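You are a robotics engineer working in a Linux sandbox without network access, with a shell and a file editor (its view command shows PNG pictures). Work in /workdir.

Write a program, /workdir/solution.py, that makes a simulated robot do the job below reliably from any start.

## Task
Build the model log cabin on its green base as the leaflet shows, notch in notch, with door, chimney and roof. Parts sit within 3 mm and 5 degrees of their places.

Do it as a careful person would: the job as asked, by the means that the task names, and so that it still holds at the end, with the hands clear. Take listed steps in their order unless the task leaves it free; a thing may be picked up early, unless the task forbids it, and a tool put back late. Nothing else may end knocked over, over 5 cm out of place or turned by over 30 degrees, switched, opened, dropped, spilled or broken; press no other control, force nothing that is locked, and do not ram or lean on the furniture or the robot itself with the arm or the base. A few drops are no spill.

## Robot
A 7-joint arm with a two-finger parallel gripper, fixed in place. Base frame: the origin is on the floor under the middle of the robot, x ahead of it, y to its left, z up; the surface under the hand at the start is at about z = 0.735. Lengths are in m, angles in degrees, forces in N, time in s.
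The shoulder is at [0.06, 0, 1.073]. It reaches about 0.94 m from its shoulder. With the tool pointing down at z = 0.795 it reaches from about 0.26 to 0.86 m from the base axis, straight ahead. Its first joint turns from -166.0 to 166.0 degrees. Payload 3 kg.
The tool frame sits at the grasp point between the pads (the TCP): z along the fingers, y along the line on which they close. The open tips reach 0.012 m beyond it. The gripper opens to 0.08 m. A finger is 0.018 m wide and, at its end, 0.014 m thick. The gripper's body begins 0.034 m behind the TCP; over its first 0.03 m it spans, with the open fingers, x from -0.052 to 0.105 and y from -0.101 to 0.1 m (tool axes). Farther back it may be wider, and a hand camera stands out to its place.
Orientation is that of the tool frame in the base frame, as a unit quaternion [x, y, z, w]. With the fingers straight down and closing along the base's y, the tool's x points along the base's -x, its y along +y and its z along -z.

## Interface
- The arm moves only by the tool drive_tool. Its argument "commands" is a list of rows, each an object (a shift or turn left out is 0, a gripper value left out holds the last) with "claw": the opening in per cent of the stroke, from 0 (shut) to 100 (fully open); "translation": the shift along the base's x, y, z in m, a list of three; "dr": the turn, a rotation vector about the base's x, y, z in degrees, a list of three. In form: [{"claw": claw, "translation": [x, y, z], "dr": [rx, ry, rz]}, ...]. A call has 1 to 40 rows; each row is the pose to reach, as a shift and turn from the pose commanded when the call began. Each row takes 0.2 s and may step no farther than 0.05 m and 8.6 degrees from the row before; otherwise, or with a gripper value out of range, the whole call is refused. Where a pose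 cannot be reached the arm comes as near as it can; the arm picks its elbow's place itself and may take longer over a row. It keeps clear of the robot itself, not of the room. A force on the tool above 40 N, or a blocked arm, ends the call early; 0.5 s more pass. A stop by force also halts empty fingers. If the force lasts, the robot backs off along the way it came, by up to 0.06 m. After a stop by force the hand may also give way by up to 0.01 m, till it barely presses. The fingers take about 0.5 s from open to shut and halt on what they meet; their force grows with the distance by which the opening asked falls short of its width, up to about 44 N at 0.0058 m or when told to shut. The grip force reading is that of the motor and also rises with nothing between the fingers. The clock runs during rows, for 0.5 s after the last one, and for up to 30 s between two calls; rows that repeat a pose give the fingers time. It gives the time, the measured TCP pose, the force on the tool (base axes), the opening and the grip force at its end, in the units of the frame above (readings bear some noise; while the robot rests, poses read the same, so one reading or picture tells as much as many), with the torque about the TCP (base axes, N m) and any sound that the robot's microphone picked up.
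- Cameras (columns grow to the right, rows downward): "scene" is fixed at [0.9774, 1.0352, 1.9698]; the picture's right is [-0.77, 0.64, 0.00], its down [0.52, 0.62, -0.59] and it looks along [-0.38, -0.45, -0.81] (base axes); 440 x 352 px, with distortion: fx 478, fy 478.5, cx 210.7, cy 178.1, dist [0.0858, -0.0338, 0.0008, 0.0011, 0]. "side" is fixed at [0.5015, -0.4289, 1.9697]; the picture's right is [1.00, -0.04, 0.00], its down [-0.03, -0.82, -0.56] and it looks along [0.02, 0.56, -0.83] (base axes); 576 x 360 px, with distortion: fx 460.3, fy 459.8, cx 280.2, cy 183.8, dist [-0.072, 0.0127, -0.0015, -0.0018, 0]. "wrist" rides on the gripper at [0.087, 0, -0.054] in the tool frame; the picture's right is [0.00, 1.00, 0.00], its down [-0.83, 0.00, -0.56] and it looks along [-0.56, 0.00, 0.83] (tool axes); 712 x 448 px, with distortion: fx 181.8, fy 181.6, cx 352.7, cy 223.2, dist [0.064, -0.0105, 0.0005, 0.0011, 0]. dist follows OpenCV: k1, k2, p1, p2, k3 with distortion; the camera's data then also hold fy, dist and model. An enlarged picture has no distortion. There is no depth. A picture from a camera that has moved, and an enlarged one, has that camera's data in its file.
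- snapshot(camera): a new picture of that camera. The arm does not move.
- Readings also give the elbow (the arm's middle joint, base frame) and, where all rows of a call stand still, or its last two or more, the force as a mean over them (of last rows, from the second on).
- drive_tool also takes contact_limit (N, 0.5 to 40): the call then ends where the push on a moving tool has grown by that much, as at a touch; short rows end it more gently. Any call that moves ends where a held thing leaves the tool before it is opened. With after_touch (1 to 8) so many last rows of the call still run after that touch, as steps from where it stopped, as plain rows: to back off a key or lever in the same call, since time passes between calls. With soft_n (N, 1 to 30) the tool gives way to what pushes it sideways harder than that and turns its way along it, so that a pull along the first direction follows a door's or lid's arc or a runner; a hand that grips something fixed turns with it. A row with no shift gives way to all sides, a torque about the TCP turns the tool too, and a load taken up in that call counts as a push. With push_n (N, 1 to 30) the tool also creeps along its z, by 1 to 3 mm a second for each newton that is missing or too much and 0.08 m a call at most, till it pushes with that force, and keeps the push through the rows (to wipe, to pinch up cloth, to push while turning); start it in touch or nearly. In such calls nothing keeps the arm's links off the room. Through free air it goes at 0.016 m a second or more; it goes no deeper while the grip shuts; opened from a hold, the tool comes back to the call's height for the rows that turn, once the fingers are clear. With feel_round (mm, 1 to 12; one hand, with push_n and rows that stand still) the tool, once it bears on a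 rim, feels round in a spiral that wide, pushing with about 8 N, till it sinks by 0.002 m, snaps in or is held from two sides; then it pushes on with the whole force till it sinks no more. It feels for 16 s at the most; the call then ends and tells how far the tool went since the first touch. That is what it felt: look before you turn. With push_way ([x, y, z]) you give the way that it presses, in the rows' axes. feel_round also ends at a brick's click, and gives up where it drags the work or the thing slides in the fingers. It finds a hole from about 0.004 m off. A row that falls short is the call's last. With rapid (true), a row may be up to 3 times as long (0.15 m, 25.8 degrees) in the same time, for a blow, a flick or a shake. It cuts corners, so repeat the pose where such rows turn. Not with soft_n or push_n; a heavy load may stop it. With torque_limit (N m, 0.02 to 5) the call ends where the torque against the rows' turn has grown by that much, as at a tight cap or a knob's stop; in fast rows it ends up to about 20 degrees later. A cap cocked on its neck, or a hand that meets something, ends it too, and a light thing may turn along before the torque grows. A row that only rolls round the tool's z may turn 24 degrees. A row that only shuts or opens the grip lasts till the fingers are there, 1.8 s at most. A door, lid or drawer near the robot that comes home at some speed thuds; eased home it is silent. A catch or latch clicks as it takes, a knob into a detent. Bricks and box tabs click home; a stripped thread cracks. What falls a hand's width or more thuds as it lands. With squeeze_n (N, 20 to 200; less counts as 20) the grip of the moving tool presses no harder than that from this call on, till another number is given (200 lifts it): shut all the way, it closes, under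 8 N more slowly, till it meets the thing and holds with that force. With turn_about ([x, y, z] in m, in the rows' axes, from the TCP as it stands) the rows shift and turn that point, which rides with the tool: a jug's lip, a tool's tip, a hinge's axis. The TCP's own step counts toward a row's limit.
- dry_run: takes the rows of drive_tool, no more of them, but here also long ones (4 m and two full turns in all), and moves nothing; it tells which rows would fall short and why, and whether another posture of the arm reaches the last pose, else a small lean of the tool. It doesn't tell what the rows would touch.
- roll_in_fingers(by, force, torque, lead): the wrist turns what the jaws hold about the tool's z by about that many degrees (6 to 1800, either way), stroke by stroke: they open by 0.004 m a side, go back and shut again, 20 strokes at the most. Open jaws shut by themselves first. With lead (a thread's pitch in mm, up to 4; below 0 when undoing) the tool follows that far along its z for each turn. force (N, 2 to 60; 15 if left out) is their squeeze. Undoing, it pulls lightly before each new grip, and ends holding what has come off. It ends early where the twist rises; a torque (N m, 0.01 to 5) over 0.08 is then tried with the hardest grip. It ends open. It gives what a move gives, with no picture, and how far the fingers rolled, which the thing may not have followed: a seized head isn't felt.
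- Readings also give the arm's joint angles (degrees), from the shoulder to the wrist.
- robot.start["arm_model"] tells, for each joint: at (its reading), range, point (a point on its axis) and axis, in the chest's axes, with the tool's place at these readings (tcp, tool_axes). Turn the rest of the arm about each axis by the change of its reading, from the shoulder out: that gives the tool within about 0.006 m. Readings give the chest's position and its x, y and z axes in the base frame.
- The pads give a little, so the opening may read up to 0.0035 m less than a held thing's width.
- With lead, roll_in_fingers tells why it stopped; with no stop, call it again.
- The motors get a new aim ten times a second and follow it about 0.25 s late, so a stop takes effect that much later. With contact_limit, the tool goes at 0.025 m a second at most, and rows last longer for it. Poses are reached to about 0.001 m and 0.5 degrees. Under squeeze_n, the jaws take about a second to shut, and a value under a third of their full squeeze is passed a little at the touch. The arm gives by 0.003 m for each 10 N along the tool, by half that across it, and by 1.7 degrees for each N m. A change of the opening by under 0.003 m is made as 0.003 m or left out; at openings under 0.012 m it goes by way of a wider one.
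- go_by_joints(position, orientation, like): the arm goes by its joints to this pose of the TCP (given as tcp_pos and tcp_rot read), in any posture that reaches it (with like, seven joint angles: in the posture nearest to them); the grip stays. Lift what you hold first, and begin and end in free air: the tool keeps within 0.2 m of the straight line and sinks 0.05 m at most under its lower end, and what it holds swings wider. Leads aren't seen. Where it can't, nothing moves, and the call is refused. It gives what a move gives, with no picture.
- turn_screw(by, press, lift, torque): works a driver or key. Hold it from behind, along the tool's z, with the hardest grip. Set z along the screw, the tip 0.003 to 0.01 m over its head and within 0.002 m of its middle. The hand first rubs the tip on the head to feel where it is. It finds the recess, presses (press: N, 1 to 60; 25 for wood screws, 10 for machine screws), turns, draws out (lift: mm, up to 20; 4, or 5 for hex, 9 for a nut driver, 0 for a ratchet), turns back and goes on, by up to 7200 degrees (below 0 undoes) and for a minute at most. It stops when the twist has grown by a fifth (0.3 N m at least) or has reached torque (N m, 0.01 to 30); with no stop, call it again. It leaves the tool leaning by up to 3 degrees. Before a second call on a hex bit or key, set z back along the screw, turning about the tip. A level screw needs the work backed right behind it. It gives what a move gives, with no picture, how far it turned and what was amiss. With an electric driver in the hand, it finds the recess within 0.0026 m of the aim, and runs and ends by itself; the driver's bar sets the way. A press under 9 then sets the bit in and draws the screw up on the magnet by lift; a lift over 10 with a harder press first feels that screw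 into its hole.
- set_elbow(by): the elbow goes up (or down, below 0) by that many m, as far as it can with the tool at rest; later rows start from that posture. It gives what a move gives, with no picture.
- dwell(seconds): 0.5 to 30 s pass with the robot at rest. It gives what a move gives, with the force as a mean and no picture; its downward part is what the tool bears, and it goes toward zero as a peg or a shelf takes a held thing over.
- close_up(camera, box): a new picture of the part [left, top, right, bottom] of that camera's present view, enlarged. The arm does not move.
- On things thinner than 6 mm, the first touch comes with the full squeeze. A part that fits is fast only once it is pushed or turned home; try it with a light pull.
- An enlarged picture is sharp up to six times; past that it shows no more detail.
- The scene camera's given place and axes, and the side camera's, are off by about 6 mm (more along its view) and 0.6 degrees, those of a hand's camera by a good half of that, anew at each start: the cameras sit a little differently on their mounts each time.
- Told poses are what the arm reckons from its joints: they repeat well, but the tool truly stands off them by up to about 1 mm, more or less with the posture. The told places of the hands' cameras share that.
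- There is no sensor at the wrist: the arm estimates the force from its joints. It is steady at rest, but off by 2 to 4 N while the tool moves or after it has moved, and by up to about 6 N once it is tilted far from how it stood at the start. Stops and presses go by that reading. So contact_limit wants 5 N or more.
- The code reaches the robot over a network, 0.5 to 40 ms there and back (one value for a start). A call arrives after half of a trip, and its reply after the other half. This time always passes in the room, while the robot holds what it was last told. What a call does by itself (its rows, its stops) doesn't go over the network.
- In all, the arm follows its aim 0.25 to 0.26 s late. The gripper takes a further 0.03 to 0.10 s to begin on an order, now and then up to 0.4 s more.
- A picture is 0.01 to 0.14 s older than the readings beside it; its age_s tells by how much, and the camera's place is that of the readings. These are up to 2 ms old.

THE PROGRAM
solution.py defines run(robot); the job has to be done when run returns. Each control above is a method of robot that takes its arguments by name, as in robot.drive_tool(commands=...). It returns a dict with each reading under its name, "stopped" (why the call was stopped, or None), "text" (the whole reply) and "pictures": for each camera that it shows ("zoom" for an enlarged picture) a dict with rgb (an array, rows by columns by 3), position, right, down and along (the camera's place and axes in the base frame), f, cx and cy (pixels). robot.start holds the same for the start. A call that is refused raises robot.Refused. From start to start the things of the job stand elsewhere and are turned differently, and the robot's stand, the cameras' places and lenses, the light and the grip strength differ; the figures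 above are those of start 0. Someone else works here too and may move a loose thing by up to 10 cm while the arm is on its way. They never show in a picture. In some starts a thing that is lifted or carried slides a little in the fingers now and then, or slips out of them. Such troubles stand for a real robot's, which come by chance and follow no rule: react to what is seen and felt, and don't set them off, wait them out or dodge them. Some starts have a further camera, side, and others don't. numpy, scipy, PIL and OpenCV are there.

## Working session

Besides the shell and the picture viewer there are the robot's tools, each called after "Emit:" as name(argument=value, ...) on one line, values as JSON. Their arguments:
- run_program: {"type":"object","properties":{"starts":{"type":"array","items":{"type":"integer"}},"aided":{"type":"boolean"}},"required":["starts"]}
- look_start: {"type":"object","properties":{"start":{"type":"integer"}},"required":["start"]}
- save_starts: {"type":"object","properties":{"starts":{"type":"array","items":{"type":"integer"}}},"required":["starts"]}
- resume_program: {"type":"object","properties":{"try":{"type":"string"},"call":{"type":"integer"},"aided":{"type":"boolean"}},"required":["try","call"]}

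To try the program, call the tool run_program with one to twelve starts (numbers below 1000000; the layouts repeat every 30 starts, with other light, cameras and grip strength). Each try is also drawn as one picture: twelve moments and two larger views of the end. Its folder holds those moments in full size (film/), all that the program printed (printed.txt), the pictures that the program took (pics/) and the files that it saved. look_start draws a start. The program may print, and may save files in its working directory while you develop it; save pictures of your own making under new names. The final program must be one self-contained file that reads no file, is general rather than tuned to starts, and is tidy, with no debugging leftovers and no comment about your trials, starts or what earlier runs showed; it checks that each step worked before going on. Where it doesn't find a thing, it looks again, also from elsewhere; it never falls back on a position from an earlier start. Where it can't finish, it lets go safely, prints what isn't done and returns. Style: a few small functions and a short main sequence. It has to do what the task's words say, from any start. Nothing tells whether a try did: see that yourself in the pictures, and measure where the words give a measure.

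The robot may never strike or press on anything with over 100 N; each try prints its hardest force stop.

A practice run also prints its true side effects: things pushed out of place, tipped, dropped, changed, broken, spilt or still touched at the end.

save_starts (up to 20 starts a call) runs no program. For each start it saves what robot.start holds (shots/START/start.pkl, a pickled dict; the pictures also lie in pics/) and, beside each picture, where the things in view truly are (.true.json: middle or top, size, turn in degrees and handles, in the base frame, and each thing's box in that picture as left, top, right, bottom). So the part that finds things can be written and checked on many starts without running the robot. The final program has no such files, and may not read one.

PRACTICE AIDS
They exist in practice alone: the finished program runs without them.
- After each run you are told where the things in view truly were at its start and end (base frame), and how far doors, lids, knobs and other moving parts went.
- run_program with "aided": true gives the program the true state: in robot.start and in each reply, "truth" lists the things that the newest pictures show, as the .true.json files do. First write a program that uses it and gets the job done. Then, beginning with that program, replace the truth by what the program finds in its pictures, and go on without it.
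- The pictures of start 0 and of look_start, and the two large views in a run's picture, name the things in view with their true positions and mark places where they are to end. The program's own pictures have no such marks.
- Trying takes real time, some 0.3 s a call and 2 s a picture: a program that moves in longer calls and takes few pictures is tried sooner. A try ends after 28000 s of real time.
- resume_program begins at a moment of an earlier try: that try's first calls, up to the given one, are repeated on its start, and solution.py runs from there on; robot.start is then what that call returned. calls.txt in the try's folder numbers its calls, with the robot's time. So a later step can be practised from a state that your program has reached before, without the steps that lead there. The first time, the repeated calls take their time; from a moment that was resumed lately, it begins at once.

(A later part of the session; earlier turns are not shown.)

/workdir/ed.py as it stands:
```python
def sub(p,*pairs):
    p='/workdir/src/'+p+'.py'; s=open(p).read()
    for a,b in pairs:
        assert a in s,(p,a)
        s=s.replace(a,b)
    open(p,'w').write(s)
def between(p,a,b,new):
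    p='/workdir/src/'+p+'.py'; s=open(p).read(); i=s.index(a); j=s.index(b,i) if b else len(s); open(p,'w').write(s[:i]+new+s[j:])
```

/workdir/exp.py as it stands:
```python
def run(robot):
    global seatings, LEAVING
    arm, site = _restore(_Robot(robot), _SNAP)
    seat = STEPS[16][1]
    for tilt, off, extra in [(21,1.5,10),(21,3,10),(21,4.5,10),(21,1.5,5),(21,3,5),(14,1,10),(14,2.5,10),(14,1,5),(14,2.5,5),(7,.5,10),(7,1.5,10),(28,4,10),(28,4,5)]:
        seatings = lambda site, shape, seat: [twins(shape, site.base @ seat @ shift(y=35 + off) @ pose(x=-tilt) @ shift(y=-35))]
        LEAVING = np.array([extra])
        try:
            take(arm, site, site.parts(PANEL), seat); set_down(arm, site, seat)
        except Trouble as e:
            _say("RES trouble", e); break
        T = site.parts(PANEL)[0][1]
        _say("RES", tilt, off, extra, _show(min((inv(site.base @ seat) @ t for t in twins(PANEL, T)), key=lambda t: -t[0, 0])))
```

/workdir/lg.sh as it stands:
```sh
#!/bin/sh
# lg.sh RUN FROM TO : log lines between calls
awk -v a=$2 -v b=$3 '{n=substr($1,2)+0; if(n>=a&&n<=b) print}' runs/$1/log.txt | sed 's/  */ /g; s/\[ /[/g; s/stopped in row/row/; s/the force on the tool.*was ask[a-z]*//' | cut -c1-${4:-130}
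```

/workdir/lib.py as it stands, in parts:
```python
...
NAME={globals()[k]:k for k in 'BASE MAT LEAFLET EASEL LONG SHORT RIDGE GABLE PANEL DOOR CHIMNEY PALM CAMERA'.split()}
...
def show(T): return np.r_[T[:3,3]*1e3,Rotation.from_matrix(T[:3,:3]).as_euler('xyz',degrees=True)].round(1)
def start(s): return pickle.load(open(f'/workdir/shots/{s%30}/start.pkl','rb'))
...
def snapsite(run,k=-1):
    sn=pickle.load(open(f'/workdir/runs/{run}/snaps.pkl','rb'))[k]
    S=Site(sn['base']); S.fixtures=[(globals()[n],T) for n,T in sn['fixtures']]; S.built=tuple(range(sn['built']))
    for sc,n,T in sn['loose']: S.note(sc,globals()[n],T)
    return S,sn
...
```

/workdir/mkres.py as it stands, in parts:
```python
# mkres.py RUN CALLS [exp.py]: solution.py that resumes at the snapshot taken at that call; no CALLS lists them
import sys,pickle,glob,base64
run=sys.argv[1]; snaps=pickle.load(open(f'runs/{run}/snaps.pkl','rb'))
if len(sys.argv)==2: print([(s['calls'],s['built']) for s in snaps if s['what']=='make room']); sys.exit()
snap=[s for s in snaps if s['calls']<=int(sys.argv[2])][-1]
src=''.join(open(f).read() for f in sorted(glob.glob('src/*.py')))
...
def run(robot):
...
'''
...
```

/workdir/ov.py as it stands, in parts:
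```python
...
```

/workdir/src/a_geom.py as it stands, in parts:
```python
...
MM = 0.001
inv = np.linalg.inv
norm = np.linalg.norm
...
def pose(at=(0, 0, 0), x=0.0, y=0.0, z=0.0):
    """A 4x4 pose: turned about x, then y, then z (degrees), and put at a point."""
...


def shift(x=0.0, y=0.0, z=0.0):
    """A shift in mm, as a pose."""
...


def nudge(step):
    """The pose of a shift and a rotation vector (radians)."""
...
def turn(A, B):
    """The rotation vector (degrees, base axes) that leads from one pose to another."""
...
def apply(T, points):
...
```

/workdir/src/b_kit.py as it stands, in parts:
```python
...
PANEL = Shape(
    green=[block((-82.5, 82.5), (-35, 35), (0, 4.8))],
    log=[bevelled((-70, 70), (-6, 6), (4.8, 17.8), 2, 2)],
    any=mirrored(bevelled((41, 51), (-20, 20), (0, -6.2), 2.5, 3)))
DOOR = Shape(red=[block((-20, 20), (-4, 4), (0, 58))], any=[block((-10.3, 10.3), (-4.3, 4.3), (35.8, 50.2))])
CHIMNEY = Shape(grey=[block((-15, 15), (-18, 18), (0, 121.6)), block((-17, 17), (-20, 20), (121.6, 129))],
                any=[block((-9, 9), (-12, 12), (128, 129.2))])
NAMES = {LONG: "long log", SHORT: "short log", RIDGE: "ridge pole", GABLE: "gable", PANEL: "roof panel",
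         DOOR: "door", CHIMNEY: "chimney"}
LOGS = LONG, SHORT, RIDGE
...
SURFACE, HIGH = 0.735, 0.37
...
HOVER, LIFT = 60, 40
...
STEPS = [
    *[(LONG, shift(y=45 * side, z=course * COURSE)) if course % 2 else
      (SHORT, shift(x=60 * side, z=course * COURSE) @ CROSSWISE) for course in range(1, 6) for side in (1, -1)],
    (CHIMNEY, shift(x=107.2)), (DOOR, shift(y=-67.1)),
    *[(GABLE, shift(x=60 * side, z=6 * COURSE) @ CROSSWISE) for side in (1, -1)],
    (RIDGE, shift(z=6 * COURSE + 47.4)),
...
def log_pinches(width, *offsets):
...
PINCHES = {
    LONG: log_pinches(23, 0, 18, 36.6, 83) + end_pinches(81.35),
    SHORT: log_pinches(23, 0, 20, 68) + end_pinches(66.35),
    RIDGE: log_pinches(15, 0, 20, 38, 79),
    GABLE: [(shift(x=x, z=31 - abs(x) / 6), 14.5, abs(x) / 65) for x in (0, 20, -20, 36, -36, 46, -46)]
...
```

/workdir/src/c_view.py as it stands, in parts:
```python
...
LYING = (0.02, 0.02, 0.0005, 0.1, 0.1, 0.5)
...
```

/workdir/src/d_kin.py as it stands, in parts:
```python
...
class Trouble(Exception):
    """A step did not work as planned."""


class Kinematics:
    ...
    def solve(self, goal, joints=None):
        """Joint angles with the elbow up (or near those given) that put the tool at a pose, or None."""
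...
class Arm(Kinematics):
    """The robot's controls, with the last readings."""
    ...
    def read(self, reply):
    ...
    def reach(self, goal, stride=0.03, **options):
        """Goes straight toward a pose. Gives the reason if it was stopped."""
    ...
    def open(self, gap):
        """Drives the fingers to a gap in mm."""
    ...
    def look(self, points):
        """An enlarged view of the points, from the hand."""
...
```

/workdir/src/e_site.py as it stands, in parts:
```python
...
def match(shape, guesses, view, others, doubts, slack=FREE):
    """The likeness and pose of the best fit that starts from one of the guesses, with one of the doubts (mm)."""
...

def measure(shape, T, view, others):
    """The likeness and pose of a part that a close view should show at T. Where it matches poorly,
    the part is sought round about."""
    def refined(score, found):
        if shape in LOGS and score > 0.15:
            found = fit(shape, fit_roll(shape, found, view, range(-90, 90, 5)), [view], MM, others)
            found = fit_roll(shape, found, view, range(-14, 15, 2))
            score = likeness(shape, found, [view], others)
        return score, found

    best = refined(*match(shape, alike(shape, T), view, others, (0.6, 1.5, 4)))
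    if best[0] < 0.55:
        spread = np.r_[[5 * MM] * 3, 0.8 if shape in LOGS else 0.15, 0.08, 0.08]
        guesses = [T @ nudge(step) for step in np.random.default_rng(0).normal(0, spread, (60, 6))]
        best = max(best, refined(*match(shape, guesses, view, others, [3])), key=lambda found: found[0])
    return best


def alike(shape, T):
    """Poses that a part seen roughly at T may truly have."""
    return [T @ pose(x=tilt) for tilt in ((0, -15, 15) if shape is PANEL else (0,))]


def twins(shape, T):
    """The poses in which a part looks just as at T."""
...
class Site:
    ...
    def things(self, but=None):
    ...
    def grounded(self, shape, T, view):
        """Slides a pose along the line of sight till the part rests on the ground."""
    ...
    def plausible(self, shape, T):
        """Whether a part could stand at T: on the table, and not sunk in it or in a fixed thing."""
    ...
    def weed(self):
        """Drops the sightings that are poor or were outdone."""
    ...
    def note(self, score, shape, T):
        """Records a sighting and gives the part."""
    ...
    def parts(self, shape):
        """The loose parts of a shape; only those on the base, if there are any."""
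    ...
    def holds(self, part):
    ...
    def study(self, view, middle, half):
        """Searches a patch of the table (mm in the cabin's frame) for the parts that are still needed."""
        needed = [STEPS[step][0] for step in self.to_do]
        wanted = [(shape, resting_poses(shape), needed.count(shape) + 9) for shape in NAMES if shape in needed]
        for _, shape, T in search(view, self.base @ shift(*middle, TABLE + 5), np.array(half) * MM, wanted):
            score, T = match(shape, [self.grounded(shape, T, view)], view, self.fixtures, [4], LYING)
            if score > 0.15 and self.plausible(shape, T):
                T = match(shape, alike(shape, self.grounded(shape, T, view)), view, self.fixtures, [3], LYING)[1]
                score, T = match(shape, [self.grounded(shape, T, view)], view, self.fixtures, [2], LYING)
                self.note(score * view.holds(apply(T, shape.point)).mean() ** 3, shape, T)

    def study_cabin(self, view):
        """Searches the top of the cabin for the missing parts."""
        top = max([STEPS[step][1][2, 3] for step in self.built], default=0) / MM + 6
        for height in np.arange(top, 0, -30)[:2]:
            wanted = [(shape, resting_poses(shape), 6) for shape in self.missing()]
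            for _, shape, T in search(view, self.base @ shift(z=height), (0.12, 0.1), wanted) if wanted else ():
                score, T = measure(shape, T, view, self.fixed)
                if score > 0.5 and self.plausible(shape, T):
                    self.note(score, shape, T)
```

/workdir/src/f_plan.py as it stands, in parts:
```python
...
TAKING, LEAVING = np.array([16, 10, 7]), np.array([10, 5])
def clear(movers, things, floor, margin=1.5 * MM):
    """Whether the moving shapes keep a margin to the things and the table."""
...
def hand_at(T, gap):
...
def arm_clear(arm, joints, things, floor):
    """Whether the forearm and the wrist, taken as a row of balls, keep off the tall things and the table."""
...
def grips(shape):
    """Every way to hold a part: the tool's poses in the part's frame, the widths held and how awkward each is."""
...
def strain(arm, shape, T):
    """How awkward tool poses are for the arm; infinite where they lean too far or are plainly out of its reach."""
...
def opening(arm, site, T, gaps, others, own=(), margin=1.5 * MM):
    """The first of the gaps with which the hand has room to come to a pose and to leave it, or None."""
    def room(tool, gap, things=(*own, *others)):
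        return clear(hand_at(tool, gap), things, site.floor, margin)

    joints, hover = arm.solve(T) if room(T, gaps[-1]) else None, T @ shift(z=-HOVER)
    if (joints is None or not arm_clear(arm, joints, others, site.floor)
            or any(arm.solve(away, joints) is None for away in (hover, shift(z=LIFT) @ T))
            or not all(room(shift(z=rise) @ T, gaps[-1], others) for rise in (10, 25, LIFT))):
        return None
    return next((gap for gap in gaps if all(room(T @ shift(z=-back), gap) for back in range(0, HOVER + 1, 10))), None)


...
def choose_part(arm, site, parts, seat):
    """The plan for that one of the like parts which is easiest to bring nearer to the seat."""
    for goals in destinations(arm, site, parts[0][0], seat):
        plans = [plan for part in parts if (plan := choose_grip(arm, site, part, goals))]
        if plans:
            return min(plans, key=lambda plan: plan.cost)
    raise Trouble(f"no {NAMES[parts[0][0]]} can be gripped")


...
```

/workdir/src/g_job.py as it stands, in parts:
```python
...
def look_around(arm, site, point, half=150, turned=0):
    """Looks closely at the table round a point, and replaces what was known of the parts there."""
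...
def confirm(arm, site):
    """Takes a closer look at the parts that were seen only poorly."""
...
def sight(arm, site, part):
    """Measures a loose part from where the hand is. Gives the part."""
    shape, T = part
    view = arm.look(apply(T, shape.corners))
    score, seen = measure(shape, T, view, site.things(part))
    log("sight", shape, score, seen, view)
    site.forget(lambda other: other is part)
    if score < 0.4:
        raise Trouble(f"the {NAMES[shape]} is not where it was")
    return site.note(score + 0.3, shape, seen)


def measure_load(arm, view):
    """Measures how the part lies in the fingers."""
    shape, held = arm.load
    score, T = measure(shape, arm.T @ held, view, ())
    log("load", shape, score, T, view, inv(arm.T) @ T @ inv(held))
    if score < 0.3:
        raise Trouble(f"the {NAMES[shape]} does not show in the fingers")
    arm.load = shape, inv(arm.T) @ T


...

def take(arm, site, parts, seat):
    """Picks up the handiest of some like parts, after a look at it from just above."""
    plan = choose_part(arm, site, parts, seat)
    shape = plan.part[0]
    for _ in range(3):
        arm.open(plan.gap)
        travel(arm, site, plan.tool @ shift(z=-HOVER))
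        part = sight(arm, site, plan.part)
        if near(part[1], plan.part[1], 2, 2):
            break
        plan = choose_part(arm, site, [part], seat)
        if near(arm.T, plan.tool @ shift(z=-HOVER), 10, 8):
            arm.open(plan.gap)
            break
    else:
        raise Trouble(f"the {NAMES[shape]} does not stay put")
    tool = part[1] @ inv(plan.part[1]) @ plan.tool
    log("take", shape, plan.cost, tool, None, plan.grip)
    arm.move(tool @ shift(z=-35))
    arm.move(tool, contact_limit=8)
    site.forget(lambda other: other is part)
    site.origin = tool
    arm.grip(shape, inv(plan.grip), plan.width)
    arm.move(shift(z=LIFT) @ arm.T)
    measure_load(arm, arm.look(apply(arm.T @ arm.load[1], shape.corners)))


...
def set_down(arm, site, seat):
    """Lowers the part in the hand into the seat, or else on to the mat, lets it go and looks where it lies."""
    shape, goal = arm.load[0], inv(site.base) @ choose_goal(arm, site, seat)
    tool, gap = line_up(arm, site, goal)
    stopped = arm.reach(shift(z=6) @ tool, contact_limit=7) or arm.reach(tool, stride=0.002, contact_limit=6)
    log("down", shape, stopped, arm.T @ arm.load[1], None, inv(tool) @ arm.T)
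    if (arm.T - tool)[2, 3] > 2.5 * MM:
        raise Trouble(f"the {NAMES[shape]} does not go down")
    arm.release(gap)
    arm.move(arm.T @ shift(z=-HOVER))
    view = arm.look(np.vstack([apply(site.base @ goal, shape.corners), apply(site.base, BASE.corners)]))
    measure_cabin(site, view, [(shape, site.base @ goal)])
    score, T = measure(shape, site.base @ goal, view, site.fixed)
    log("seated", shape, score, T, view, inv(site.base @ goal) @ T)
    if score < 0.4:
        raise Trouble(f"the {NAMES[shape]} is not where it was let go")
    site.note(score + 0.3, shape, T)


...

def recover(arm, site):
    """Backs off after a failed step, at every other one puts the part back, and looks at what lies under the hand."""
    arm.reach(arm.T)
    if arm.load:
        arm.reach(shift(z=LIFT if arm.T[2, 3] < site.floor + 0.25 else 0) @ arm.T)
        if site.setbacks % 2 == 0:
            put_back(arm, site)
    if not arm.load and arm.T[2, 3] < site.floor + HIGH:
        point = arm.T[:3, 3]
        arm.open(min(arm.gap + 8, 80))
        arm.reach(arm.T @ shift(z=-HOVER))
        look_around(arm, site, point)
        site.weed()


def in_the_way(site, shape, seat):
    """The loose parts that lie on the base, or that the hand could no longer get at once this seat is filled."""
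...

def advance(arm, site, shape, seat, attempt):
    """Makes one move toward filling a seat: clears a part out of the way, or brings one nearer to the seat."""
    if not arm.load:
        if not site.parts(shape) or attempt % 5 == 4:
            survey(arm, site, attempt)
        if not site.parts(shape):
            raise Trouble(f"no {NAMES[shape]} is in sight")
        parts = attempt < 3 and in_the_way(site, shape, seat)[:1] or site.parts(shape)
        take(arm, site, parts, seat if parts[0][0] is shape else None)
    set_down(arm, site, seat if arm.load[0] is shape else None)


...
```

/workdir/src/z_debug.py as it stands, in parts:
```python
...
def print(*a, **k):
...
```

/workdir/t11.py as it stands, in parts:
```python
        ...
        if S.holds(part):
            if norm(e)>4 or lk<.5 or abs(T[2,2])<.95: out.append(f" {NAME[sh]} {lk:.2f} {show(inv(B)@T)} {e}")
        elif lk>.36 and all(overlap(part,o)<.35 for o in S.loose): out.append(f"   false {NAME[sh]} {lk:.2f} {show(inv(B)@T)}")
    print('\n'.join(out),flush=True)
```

View /workdir/tmp/ov.png

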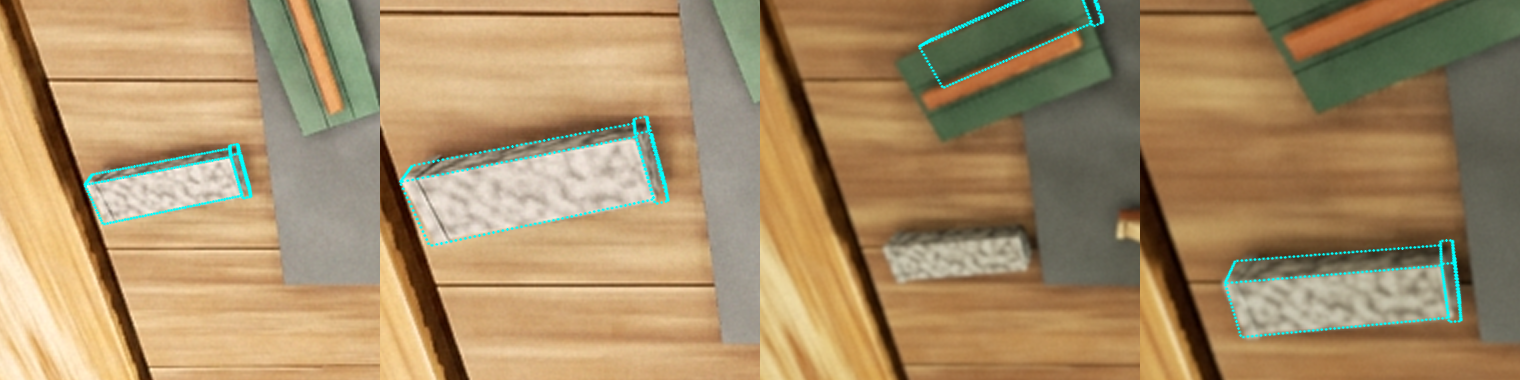

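```bash
cd /workdir && python - <<'E'
from ed import *
sub('e_site',
('''def measure(shape, T, view, others):
    """The likeness and pose of a part that a close view should show at T. Where it matches poorly,
    the part is sought round about."""''','''def measure(shape, guesses, view, others):
    """The likeness and pose of a part that a close view should show at one of the guesses. Where it
    matches poorly, the part is sought round about."""'''),
('match(shape, alike(shape, T), view, others, (0.6, 1.5, 4))','match(shape, guesses, view, others, (0.6, 1.5, 4))'),
('guesses = [T @ nudge(step)','guesses = [guesses[0] @ nudge(step)'),
('''    return [T @ pose(x=tilt) for tilt in ((0, -15, 15) if shape is PANEL else (0,))]
''','''    if shape in (DOOR, CHIMNEY) and abs(T[2, 2]) < 0.5:
        return [T, T @ pose(2 * shape.middle, x=180)]
    return [T @ pose(x=tilt) for tilt in ((0, -15, 15) if shape is PANEL else (0,))]
'''),
('''            score, T = match(shape, [self.grounded(shape, T, view)], view, self.fixtures, [4], LYING)
            if score > 0.15 and self.plausible(shape, T):
                T = match(shape, alike(shape, self.grounded(shape, T, view)), view, self.fixtures, [3], LYING)[1]
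                score, T = match(shape, [self.grounded(shape, T, view)], view, self.fixtures, [2], LYING)
                self.note(score * view.holds(apply(T, shape.point)).mean() ** 3, shape, T)
''','''            score, T = settled(shape, alike(shape, T), 4)
            if score > 0.15:
                score, T = settled(shape, [settled(shape, alike(shape, T), 3)[1]], 2)
                leaning = 1 if shape in (*LOGS, PANEL) else abs(T[2, :3]).max() ** 6
                if self.plausible(shape, T):
                    self.note(score * leaning * view.holds(apply(T, shape.point)).mean() ** 3, shape, T)
'''),
('''        needed = [STEPS[step][0] for step in self.to_do]
        wanted =''','''        def settled(shape, guesses, doubt):
            return match(shape, [self.grounded(shape, T, view) for T in guesses], view, self.fixtures, [doubt], LYING)

        needed = [STEPS[step][0] for step in self.to_do]
        wanted ='''),
('score, T = measure(shape, T, view, self.fixed)','score, T = measure(shape, alike(shape, T), view, self.fixed)'))
sub('g_job',('measure(shape, T, view, site.things(part))','measure(shape, alike(shape, T), view, site.things(part))'),
('measure(shape, arm.T @ held, view, ())','measure(shape, [arm.T @ held], view, ())'),
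('measure(shape, site.base @ goal, view, site.fixed)','measure(shape, alike(shape, site.base @ goal), view, site.fixed)'))
E
sed -i 's/if norm(e)>4 or lk<.5 or abs(T\[2,2\])<.95/if norm(e)>4 or lk<.4 or abs(T[2,2])<.9/; s/elif lk>.36/elif lk>.4/' t11.py
(python t11.py 026_start0 026_start12 028_start1 028_start10 > tmp/a.txt &  python t11.py 028_start17 028_start22 028_start29 028_start7 > tmp/b.txt; wait); cat tmp/a.txt tmp/b.txt | sed 's/  */ /g'
```

```text
== 0 17 250 32s
 false SHORT 0.49 [253.9 -19.5 -4.7 11.8 1.1 0.5]
 false SHORT 0.48 [252.6 -18.8 -5.4 16. 0.9 0.3]
 SHORT 0.54 [57.6 -7.9 17.8 -6.7 5.1 89.3] [-128.8 145.7 24.3]
 false SHORT 0.48 [-57.4 -7.9 17.9 2.7 5.1 90.8]
== 12 17 246 34s
 LONG 0.36 [-186.4 -217.9 -13. 3.2 -1.4 176.4] [ 12.9 -13.3 2.4]
 false GABLE 0.44 [-293.7 -204.5 62. -33.8 84.4 -35.3]
 false SHORT 0.53 [-57.6 -8. 18.2 8.2 5.4 90.8]
 false SHORT 0.50 [57.1 -8.2 18.5 -3.8 5.7 89. ]
== 1 17 236 34s
 false SHORT 0.45 [253.4 -19.1 -4.7 17.6 1.1 0.4]
 false SHORT 0.46 [252.4 -18.9 -5.8 14. 0.1 0.1]
 SHORT 0.52 [-57.3 -7.9 17.8 8. 5.1 90.9] [-210.6 227.9 24.4]
 false SHORT 0.48 [57.8 -7.9 17.9 -4.9 5.1 89.2]
== 10 17 207 27s
 GABLE 0.48 [-236.9 -119. -5.3 3. -2.2 -0.4] [-487.8 205. 1.6]
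 false CHIMNEY 0.43 [-369.4 -179.1 -2.4 -43.9 86.2 -44.1]
 LONG 0.29 [-392.7 137.7 -7.6 6.3 7.1 18.9] [ -7.2 -11. 7.7]
 LONG 0.26 [ 609.5 -179.6 -7.9 -0.4 4.2 86.7] [ 549.8 -634.2 -1.6]
 false GABLE 0.46 [252.1 83.6 -5.8 6.5 0.3 0.4]
 CHIMNEY 0.56 [463.3 52.6 -11.8 19.2 87.6 23.6] [0]
 false SHORT 0.47 [57.4 -8.3 17.9 -6.1 5.1 89.2]
== 17 17 216 31s
 false CHIMNEY 0.46 [-384.1 -63.8 2.1 85.5 -9.6 1.3]
 false SHORT 0.52 [57.6 -7.6 17.5 -6.6 4.8 89.4]
 false SHORT 0.48 [-57.6 -7.7 18.1 5.1 5.3 90.9]
== 22 17 215 31s
 LONG 0.37 [-328. 200. -13.8 9.5 -0.8 21. ] [-1.3 -4.8 1.4]
 false SHORT 0.50 [-57.3 -8. 18.3 7.2 5.5 90.9]
 false SHORT 0.49 [57.6 -7.7 18.2 -5.6 5.3 89.3]
== 29 17 187 27s
 LONG 0.36 [-325.6 127.2 -7. 12. 6.8 8.1] [-7.4 -0.4 8.7]
 false SHORT 0.48 [-57.7 -7.6 17.9 8.1 5. 90.9]
 false SHORT 0.45 [57.5 -7.5 17.9 -4.2 5.2 89.1]
== 7 17 223 33s
 CHIMNEY 0.68 [476.5 -23.3 -11.8 11. 87.8 21. ] [0]
 false SHORT 0.50 [57.6 -7.9 18.1 -7.1 5.4 89.3]
 false SHORT 0.45 [-57.1 -7.8 18. 3.9 5.4 90.8]
```

```bash
cd /workdir && python - <<'E'
from ed import *
sub('e_site',
('''            if score > 0.15:
                score, T = settled(shape, [settled''','''            if score > 0.15 and self.plausible(shape, T):
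                score, T = settled(shape, [settled'''),
('''                if self.plausible(shape, T):
                    self.note(score * leaning''','''                self.note(score * leaning'''))
E
(python t11.py 026_start0 026_start12 028_start1 028_start10 > tmp/a.txt &  python t11.py 028_start17 028_start22 028_start29 028_start7 > tmp/b.txt; wait); cat tmp/a.txt tmp/b.txt | sed 's/  */ /g'; python ov.py 028_start10 2 3 4 5 6 7 raw
```

```text
== 0 17 236 32s
== 12 17 238 31s
 LONG 0.36 [-186.4 -217.9 -13. 3.2 -1.4 176.4] [ 12.9 -13.3 2.4]
 false GABLE 0.44 [-293.7 -204.5 62. -33.8 84.4 -35.3]
== 1 17 224 31s
== 10 17 193 30s
 GABLE 0.48 [-236.9 -119. -5.3 3. -2.2 -0.4] [-487.8 205. 1.6]
 false CHIMNEY 0.43 [-369.4 -179.1 -2.4 -43.9 86.2 -44.1]
 LONG 0.29 [-392.7 137.7 -7.6 6.3 7.1 18.9] [ -7.2 -11. 7.7]
 LONG 0.26 [ 609.5 -179.6 -7.9 -0.4 4.2 86.7] [ 549.8 -634.2 -1.6]
 false GABLE 0.46 [252.1 83.6 -5.8 6.5 0.3 0.4]
 CHIMNEY 0.56 [463.3 52.6 -11.8 19.2 87.6 23.6] [0]
== 17 17 204 31s
 false CHIMNEY 0.46 [-384.1 -63.8 2.1 85.5 -9.6 1.3]
== 22 17 202 32s
 LONG 0.37 [-328. 200. -13.8 9.5 -0.8 21. ] [-1.3 -4.8 1.4]
== 29 17 179 29s
 LONG 0.36 [-325.6 127.2 -7. 12. 6.8 8.1] [-7.4 -0.4 8.7]
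== 7 17 211 30s
 CHIMNEY 0.68 [476.5 -23.3 -11.8 11. 87.8 21. ] [0]
```

View /workdir/tmp/ov.png

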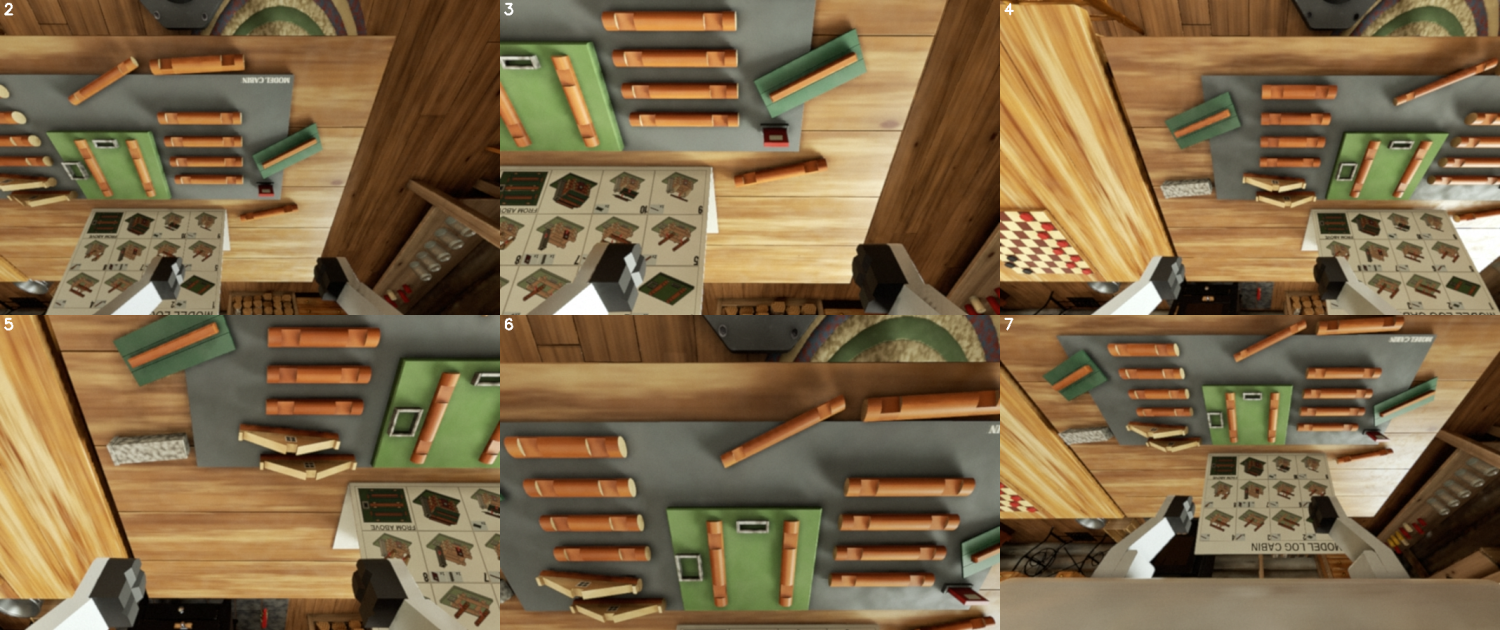

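```bash
cd /workdir && ./lg.sh 028_start10 0 70 | grep -v " base \| sight" | head -34; ./lg.sh 028_start10 250 300 | head -24; cat t28.py
```

```text
c28 ! drive_tool row 13:  [-1.5, 0.4, 2.7] 0.0 []
c48 roof panel 0.54 [-430.7 -40.6 -15.6 -0.2 -4.8 26.6]
c48 door 0.63 [-380.2 51.1 -17.6 0.5 -1.3 -179.1]
c48 short log 0.59 [252.8 -169.6 -5.7 1. 0.2 -0.1]
c48 short log 0.53 [253. -119.4 -5. 7.6 0.8 0.2]
c48 roof panel 0.57 [461.5 -109.1 -15.4 -0. 5.1 20.4]
c48 ridge pole 0.55 [-36.9 -184.7 -9.8 1. -0.5 22.6]
c48 long log 0.63 [-227.5 -120.1 -5.3 1.8 -1. -0.1]
c48 long log 0.63 [-227.5 -70.5 -5.4 4. -0.9 -0.4]
c48 long log 0.62 [-236. -213.5 -14.7 -8.1 0.1 2.5]
c48 long log 0.65 [-227.6 -20. -5.6 1.5 -0.8 -0.1]
c48 long log 0.64 [-227.6 29.5 -5.8 3.8 -0.5 -0.2]
c48 long log 0.43 [-394.9 149.5 -14.5 -1.1 -0.3 13.3]
c48 short log 0.65 [251.9 -70.1 -4.6 1.6 2. 0.3]
c48 short log 0.59 [251.9 -20.6 -4.8 4. 1.7 0.7]
c48 gable 0.66 [287.4 30.6 -5.5 0.3 -0.6 174.4]
c48 gable 0.45 [252.2 79.4 -5.9 0. 0.6 0.2]
c48 setup 0 [460. 427.8 762.3 0. -0. -45. ] [1. -0.7 -3.2 -0.3 -0. -0.1] 
c53 take long log 0.31 [-227.4 -20.1 -2.3 -177.8 -0.2 -0.1] [-0. 0. 4. 180. 0. 0.] 
c58 load long log 0.54 [-227.5 -19.4 33.6 1.8 -0.1 0. ] [0.4 -0.2 0.3 -0.2 0. -0.2] pic20
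c61 load long log 0.51 [1. 45.3 37. 178.8 0.1 -0.1] [0.1 -0.2 9.1 178.9 0.1 -0.2] pic21
c61 Trying again: the fingers have no room to set the long log down
c66 load long log 0.53 [0.7 45.3 37.1 -178.8 0.1 0. ] [-0.1 -0.1 -0. 1.3 -0. -0. ] pic22
c69 down long log None [0.8 45. 12.4 -179.9 0. -0.1] [0.5 0.3 -0.2 0.1 -0. 0.1] 
c253 load short log 0.48 [-60.6 0.2 74.4 0.3 -0.3 -90.1] [-0.4 0.5 0.2 0.4 0.6 -0.1] pic64
c253 base 0.46 [-0.2 -0. -0.3 0. 0. -0.3] [-0.2 0.1 0. 0. 0. -0.2] pic64
c256 down short log None [-60. 0.4 49.1 0.1 0. -89.9] [-0.2 0.1 -0.2 0.1 -0. -0.3] 
c259 base 0.51 [-0.3 -0.1 -0.4 0. 0. -0.1] [-0.1 -0.1 -0.1 0. 0. 0.1] pic65
c259 seated short log 0.55 [-59.5 0.2 49.6 -2.3 -1.1 -89.6] [-0.1 0.8 0.8 -2.3 -1.1 0.6] pic65
c264 sight long log 0.65 [-234.7 -214.2 -13. 35.9 -0.6 2.4] pic66
c267 sight long log 0.55 [-235.4 -213.6 -14.7 35.6 -0.2 2.5] pic67
c267 take long log 1.44 [-235.3 -215.8 -7. -164.4 -0.2 2.5] [0. 2.7 7.5 160. 0. 0. ] 
c269 ! drive_tool row 3:  [-1.0, 0.4, 1.4] 0.0333 []
c269 Trying again: row 3: ; the commanded pose now lies on the row's line, as far along as the tool got
c279 sight long log 0.72 [-235.9 -214.1 -14.7 33.8 0.3 2.7] pic69
c279 take long log 4.5 [-316.5 -228.8 2.1 -179.6 -33.8 92.5] [-81.4 -0. 19.7 180. 0. 90. ] 
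c284 load long log 0.67 [-235.7 -213.8 25.2 36.7 0.3 2.5] [-1.2 -0.3 1.1 -0.2 2.8 0.3] pic70
c290 load long log 0.49 [-1.2 45.2 86.4 -0.3 -0.4 -179.5] [-1.1 0.4 0.8 -0.3 -0.3 -0.6] pic71
c290 base 0.44 [0.1 -0.1 -0.5 0. 0. -0. ] [0.5 -0. -0.2 0. 0. 0.1] pic71
c293 down long log None [-0.1 44.8 61.4 0.3 -0.1 -180. ] [-0.1 0.3 -0.4 -0. 0.3 -0. ] 
c296 base 0.47 [0.1 -0.1 -0.3 0. 0. -0. ] [-0. -0. 0.3 0. 0. -0. ] pic72
c296 seated long log 0.54 [0.4 43.9 61.5 -0.3 0.2 179.4] [-0.2 0.9 0.3 -0.3 0.2 -0.6] pic72
c296 Trying again: no long log can be gripped
exec(open('lib.py').read())
class R: pass
s=int(sys.argv[1]); sh=globals()[sys.argv[2]]; S=truesite(s); B=S.base; nb=int(sys.argv[3])
S.built=tuple(range(nb)); S.choose()
r=R(); r.start=start(s); arm=Arm(r); print(show(B),np.degrees(arm.limits).round().tolist())
for part in S.parts(sh):
    p=show(inv(B)@part[1])
    poses,widths,awk=grips(sh); c=awk+strain(arm,sh,part[1]@poses); print(p,norm(part[1][:2,3]),np.isfinite(c).sum())
    cnt=collections.Counter(); ok=[]
    for k in np.flatnonzero(np.isfinite(c)):
        T=part[1]@poses[k]; g=widths[k]+7
        if not clear(hand_at(T,g),[],S.floor): continue
        why=[NAME[o[0]] for o in S.things() if not clear(hand_at(T,g),[o],-9)]
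        if not why:
            why=['ok'] if opening(arm,S,T,widths[k]+TAKING,S.things(part),[part]) else ['ik' if arm.solve(T) is None else 'other']
            ok.append((why,show(poses[k]),None if arm.solve(T) is None else np.degrees(arm.solve(T)).round()))
        cnt[tuple(why)]+=1
    print(cnt); print(*ok[:10],sep='\n')
```

```bash
cd /workdir && cat > t36.py <<'E'
exec(open('lib.py').read())
class R: pass
run=sys.argv[1]; s=int(run.split('start')[1]); sh=globals()[sys.argv[2]]; S,sn=snapsite(run); B=S.base
r=R(); r.start=start(s); arm=Arm(r); print(len(S.built),show(B),show(inv(B)@pose(arm.shoulder)),arm.span,np.degrees(arm.limits).round().tolist())
for part in S.parts(sh):
    p=show(inv(B)@part[1])
    poses,widths,awk=grips(sh); c=awk+strain(arm,sh,part[1]@poses); print(p,np.isfinite(c).sum())
    cnt=collections.Counter(); ok=[]
    for k in np.flatnonzero(np.isfinite(c)):
        T=part[1]@poses[k]; g=widths[k]+7
        if not clear(hand_at(T,g),[],S.floor): continue
        why=[NAME[o[0]] for o in S.things() if not clear(hand_at(T,g),[o],-9)]
        j=arm.solve(T)
        if j is None: why=['ik']
        elif not why:
            why=['ok'] if opening(arm,S,T,widths[k]+TAKING,S.things(part),[part]) else ['hoverik' if arm.solve(T@shift(z=-HOVER),j) is None else 'liftik' if arm.solve(shift(z=LIFT)@T,j) is None else 'armclear' if not arm_clear(arm,j,S.things(part),S.floor) else 'other']
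        if j is not None: ok.append((why,show(poses[k]),round(np.degrees(np.arccos(-T[2,2]))),np.degrees(j).round()))
        cnt[tuple(why)]+=1
    print(cnt); print(*sorted(ok,key=lambda x:x[2])[:14],sep='\n')
E
python t36.py 028_start10 LONG
```

```text
9 [460.  427.7 762.    0.    0.  -45. ] [  20.  -585.2  311.1   -0.    -0.    45. ] 0.8073621484575061 [[-161.0, 161.0], [-96.0, 96.0], [-161.0, 161.0], [34.0, 173.0], [-161.0, 161.0], [-30.0, 176.0], [-206.0, 116.0]]
[-395.   149.5  -14.3   -1.1   -0.4   13.3] 610
Counter({('EASEL', 'LONG'): 7, ('ik',): 6, ('EASEL',): 6, ('LONG',): 3, ('DOOR',): 2, ('EASEL', 'DOOR'): 2, ('MAT', 'EASEL', 'LONG'): 1, ('MAT', 'LONG'): 1})
(['EASEL'], array([ 83. ,  -1.4,   7.9, 170. ,   0. , 180. ]), 9, array([ 70.,  80.,  -1.,  38.,  -2.,  54., 102.]))
(['EASEL'], array([  83. ,   -1.4,    7.9, -170. ,   -0. ,    0. ]), 9, array([ 70.,  80.,  -1.,  38.,  -2.,  54., -78.]))
(['DOOR'], array([ 18. ,  -2.1,   7.7, 165. ,   0. , 180. ]), 14, array([ 75.,  81.,  -2.,  36.,  -3.,  49., 108.]))
(['EASEL', 'DOOR'], array([  18. ,   -2.1,    7.7, -165. ,    0. ,    0. ]), 14, array([ 75.,  81.,  -2.,  36.,  -3.,  49., -72.]))
(['DOOR'], array([ 36.6,  -2.1,   7.7, 165. ,   0. , 180. ]), 14, array([ 73.,  78.,  -1.,  43.,  -3.,  46., 107.]))
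(['EASEL', 'DOOR'], array([  36.6,   -2.1,    7.7, -165. ,    0. ,    0. ]), 14, array([ 73.,  78.,  -1.,  43.,  -3.,  46., -73.]))
(['EASEL'], array([ 83. ,  -2.1,   7.7, 165. ,   0. , 180. ]), 14, array([ 70.,  73.,  -1.,  52.,  -3.,  42., 103.]))
(['EASEL'], array([  83. ,   -2.1,    7.7, -165. ,    0. ,    0. ]), 14, array([ 70.,  73.,  -1.,  52.,  -3.,  42., -77.]))
(['EASEL', 'LONG'], array([  81.4,   -1. ,   15.6, -180. ,   15. ,  -90. ]), 14, array([70., 72., -1., 52., -3., 42., 13.]))
(['EASEL', 'LONG'], array([  81.4,   -2.1,   19.4, -180. ,   15. ,  -90. ]), 14, array([70., 71., -1., 53., -3., 42., 13.]))
(['EASEL', 'LONG'], array([ 81.4,  -1. ,  15.6, 180. , -15. ,  90. ]), 14, array([  70.,   72.,   -1.,   52.,   -3.,   42., -167.]))
(['EASEL', 'LONG'], array([ 81.4,  -2.1,  19.4, 180. , -15. ,  90. ]), 14, array([  70.,   71.,   -1.,   53.,   -3.,   42., -167.]))
(['EASEL'], array([  85.1,   -1.3,    7.6,  169.7,  -14.8, -177.3]), 17, array([64., 77.,  5., 44., 11., 49., 89.]))
(['EASEL'], array([  85.1,   -1.3,    7.6, -169.7,   14.8,    2.7]), 17, array([ 64.,  77.,   5.,  44.,  11.,  49., -91.]))
```

```bash
cd /workdir && python - <<'E'
from ed import *
sub('b_kit',('log_pinches(23, 0, 18, 36.6, 83)','log_pinches(23, 0, 18, 36.6, 46, 75, 83)'),
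('log_pinches(23, 0, 20, 68)','log_pinches(23, 0, 20, 31, 68)'),('log_pinches(15, 0, 20, 38, 79)','log_pinches(15, 0, 20, 38, 50, 79)'))
sub('e_site',('''        best = max(best, refined(*match(shape, guesses, view, others, [3])), key=lambda found: found[0])
    return best
''','''        best = max(best, refined(*match(shape, around, view, others, [3])), key=lambda found: found[0])
    return best[0], min(twins(shape, best[1]), key=lambda T: norm(turn(T, guesses[0])))
'''),('        guesses = [guesses[0] @ nudge(step)','        around = [guesses[0] @ nudge(step)'))
sub('d_kin',('''    """A step did not work as planned."""
''','''    """A step did not work as planned. The place, if there is one, is worth a look."""

    def __init__(self, text, place=None):
        super().__init__(text)
        self.place = place
'''))
sub('f_plan',('''    """The plan for that one of the like parts which is easiest to bring nearer to the seat."""''',
'''    """The plan for that one of the like parts which is easiest to bring nearer to the seat, or None."""'''),
('''    raise Trouble(f"no {NAMES[parts[0][0]]} can be gripped")
''','''    return None
'''))
sub('g_job',('''def take(arm, site, parts, seat):
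    """Picks up the handiest of some like parts, after a look at it from just above."""
    plan = choose_part(arm, site, parts, seat)
''','''def take(arm, site, plan, seat):
    """Picks up a part, after a look at it from just above."""
'''),('''        plan = choose_part(arm, site, [part], seat)
        if near''','''        plan = choose_part(arm, site, [part], seat)
        if not plan:
            raise Trouble(f"the {NAMES[shape]} cannot be gripped as it lies")
        if near'''),
('''def recover(arm, site):
    """Backs off after a failed step, at every other one puts the part back, and looks at what lies under the hand."""''',
'''def recover(arm, site, place):
    """Backs off after a failed step, at every other one puts the part back, and looks at the place or under the hand."""'''),
('''    if not arm.load and arm.T[2, 3] < site.floor + HIGH:
        point = arm.T[:3, 3]
        arm.open(min(arm.gap + 8, 80))
        arm.reach(arm.T @ shift(z=-HOVER))
        look_around(arm, site, point)
        site.weed()
''','''    if not arm.load:
        point = arm.T[:3, 3] if place is None else place
        if arm.T[2, 3] < site.floor + 0.2:
            arm.open(min(arm.gap + 8, 80))
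            arm.reach(arm.T @ shift(z=-HOVER))
        look_around(arm, site, point, 150 if place is None else 80)
        confirm(arm, site)
'''),
('''        parts = attempt < 3 and in_the_way(site, shape, seat)[:1] or site.parts(shape)
        take(arm, site, parts, seat if parts[0][0] is shape else None)
''','''        plan = choose_move(arm, site, shape, seat, attempt)
        take(arm, site, plan, seat if plan.part[0] is shape else None)
'''),
('''def advance(''','''def neighbours(site, part):
    """The loose parts of other kinds that lie within the hand's span of a part, the nearest first."""
    outline = cKDTree(apply(part[1], part[0].point))
    gaps = [(outline.query(apply(other[1], other[0].point))[0].min(), other) for other in site.loose if other[0] is not part[0]]
    return [other for gap, other in sorted(gaps, key=lambda found: found[0]) if gap < 0.11]


def choose_move(arm, site, shape, seat, attempt):
    """The plan to take a part that is in the way, else one for the seat, else one that may hem that in."""
    wanted = site.parts(shape)
    first, last = in_the_way(site, shape, seat) if attempt < 3 else [], neighbours(site, wanted[0]) if site.setbacks else []
    for parts in [*[[part] for part in first], wanted, *[[part] for part in last]]:
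        if plan := choose_part(arm, site, parts, seat if parts[0][0] is shape else None):
            return plan
    raise Trouble(f"no {NAMES[shape]} can be gripped", wanted[attempt % len(wanted)][1][:3, 3])


def advance('''),
('recover(arm, site)\n        if any','recover(arm, site, trouble.place)\n        if any'))
E
python t36.py 028_start10 LONG | head -12
```

```text
9 [460.  427.7 762.    0.    0.  -45. ] [  20.  -585.2  311.1   -0.    -0.    45. ] 0.8073621484575061 [[-161.0, 161.0], [-96.0, 96.0], [-161.0, 161.0], [34.0, 173.0], [-161.0, 161.0], [-30.0, 176.0], [-206.0, 116.0]]
[-395.   149.5  -14.3   -1.1   -0.4   13.3] 944
Counter({('EASEL',): 11, ('ik',): 8, ('EASEL', 'LONG'): 7, ('DOOR',): 3, ('EASEL', 'DOOR'): 3, ('LONG',): 3, ('ok',): 1, ('MAT', 'EASEL', 'LONG'): 1, ('MAT', 'LONG'): 1})
(['EASEL'], array([ 83. ,  -1.4,   7.9, 170. ,   0. , 180. ]), 9, array([ 70.,  80.,  -1.,  38.,  -2.,  54., 102.]))
(['EASEL'], array([  83. ,   -1.4,    7.9, -170. ,   -0. ,    0. ]), 9, array([ 70.,  80.,  -1.,  38.,  -2.,  54., -78.]))
(['DOOR'], array([ 18. ,  -2.1,   7.7, 165. ,   0. , 180. ]), 14, array([ 75.,  81.,  -2.,  36.,  -3.,  49., 108.]))
(['EASEL', 'DOOR'], array([  18. ,   -2.1,    7.7, -165. ,    0. ,    0. ]), 14, array([ 75.,  81.,  -2.,  36.,  -3.,  49., -72.]))
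(['DOOR'], array([ 36.6,  -2.1,   7.7, 165. ,   0. , 180. ]), 14, array([ 73.,  78.,  -1.,  43.,  -3.,  46., 107.]))
(['EASEL', 'DOOR'], array([  36.6,   -2.1,    7.7, -165. ,    0. ,    0. ]), 14, array([ 73.,  78.,  -1.,  43.,  -3.,  46., -73.]))
(['DOOR'], array([ 46. ,  -2.1,   7.7, 165. ,   0. , 180. ]), 14, array([ 73.,  76.,  -1.,  45.,  -3.,  45., 106.]))
(['EASEL', 'DOOR'], array([  46. ,   -2.1,    7.7, -165. ,    0. ,    0. ]), 14, array([ 73.,  76.,  -1.,  45.,  -3.,  45., -74.]))
(['EASEL'], array([ 75. ,  -2.1,   7.7, 165. ,   0. , 180. ]), 14, array([ 71.,  73.,  -1.,  51.,  -3.,  42., 104.]))
```

```bash
cd /workdir && python - <<'E'
from ed import *
sub('g_job',('''    stopped = arm.reach(shift(z=6) @ tool, contact_limit=7) or arm.reach(tool, stride=0.002, contact_limit=6)
''','''    stopped = arm.reach(shift(z=6) @ tool, contact_limit=7) or arm.reach(shift(z=0.5) @ tool, stride=0.002, contact_limit=6)
'''),('(arm.T - tool)[2, 3] > 2.5 * MM','(arm.T - tool)[2, 3] > 3 * MM'))
E
python mkres.py 028_start29 335
```

```text
335 12
```

Emit:
resume_program(try="028_start29", call=335, aided=true)

```text
start 29: the program crashed; ended at 743 s after 171 calls; force stops 0; side effects: none; picture: runs/036_start29/film.png
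truly, at the start (base frame, m): model cabin base middle [0.528, -0.137, 0.759], turned -90.0 degrees; long toy log middle [0.294, 0.015, 0.747], turned 84.0 degrees; long toy log middle [0.408, 0.105, 0.756], turned -90.0 degrees; short toy log middle [0.358, -0.375, 0.756], turned -90.0 degrees; short toy log middle [0.408, -0.375, 0.756], turned -90.0 degrees; long toy log middle [0.458, 0.105, 0.756], turned -90.0 degrees; long toy log middle [0.508, 0.105, 0.756], turned -90.0 degrees; short toy log middle [0.458, -0.375, 0.756], turned -90.0 degrees; short toy log middle [0.508, -0.375, 0.756], turned -90.0 degrees; long toy log middle [0.558, 0.105, 0.756], turned -90.0 degrees; long toy log middle [0.663, 0.203, 0.747], turned -89.0 degrees; toy gable middle [0.558, -0.375, 0.775], turned -90.0 degrees; toy roof panel middle [0.462, 0.343, 0.748], turned 12.0 degrees; toy gable middle [0.601, -0.41, 0.775], turned 86.0 degrees; toy roof panel middle [0.375, -0.569, 0.753], turned 135.0 degrees; toy ridge pole middle [0.368, -0.135, 0.752], turned -90.0 degrees
truly, at the end (base frame, m): model cabin base middle [0.528, -0.137, 0.759], turned -90.0 degrees; long toy log middle [0.483, -0.123, 0.823], turned 90.0 degrees; long toy log middle [0.573, -0.123, 0.774], turned -90.0 degrees; short toy log middle [0.529, -0.183, 0.787], turned 0.0 degrees; short toy log middle [0.528, -0.063, 0.787], turned 0.0 degrees; long toy log middle [0.573, -0.123, 0.799], turned -90.0 degrees; long toy log middle [0.483, -0.123, 0.774], turned -90.0 degrees; short toy log middle [0.528, -0.183, 0.811], turned -180.0 degrees; short toy log middle [0.527, -0.063, 0.811], turned 180.0 degrees; long toy log middle [0.483, -0.123, 0.799], turned -90.0 degrees; long toy log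 middle [0.573, -0.123, 0.823], turned -89.0 degrees; toy gable middle [0.603, -0.375, 0.754], turned -90.0 degrees; toy roof panel middle [0.462, 0.343, 0.748], turned 12.0 degrees; toy gable middle [0.666, -0.414, 0.745], turned 88.0 degrees; toy roof panel middle [0.375, -0.569, 0.753], turned 135.0 degrees; toy ridge pole middle [0.394, 0.134, 0.752], turned -90.0 degrees
Trying again: the gable is not where it was
Trying again: the gable cannot be gripped as it lies
Trying again: no gable can be gripped
Trying again: the gable cannot be gripped as it lies
Trying again: the gable cannot be gripped as it lies
Trying again: no gable can be gripped
Trying again: no gable can be gripped
Trying again: no gable can be gripped
Trying again: no gable can be gripped
Trying again: the gable cannot be gripped as it lies
Trying again: no gable can be gripped
Trying again: no gable can be gripped
Trying again: no gable can be gripped
Trying again: no gable can be gripped
Traceback (most recent call last):
  File "solution.py", line 1505, in run
    build(arm, site)
    ~~~~~^^^^^^^^^^^
  File "solution.py", line 1381, in build
    build_in(arm, site, site.to_do[0])
    ~~~~~~~~^^^^^^^^^^^^^^^^^^^^^^^^^^
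  File "solution.py", line 1462, in build_in
    _build_in(arm, site, step)
    ~~~~~~~~~^^^^^^^^^^^^^^^^^
  File "solution.py", line 1361, in build_in
    raise Trouble(f"the {NAMES[shape]} could not be seated")
<run_path>.Trouble: the gable could not be seated
```

```bash
cd /workdir && ./lg.sh 036_start29 0 999 | grep -v " base \|inspect" | head -70
```

```text
c341 sight gable 0.25 [249.9 49.5 4.3 9. -7.2 -1.3] pic0
c341 Trying again: the gable is not where it was
c353 sight gable 0.57 [252. 53.7 -6.1 96.2 -0.3 179.9] pic3
c353 Trying again: the gable cannot be gripped as it lies
c360 Trying again: no gable can be gripped
c370 sight gable 0.69 [252.8 54.2 -7.7 94.5 -0. -180. ] pic8
c370 Trying again: the gable cannot be gripped as it lies
c407 sight gable 0.7 [252.9 54.2 -6.6 95.6 0.2 180. ] pic20
c407 Trying again: the gable cannot be gripped as it lies
c414 Trying again: no gable can be gripped
c422 Trying again: no gable can be gripped
c430 Trying again: no gable can be gripped
c438 Trying again: no gable can be gripped
c471 sight gable 0.7 [252.9 54. -7.1 94.8 0. -180. ] pic39
c471 Trying again: the gable cannot be gripped as it lies
c478 Trying again: no gable can be gripped
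c485 Trying again: no gable can be gripped
c490 Trying again: no gable can be gripped
c498 Trying again: no gable can be gripped
```

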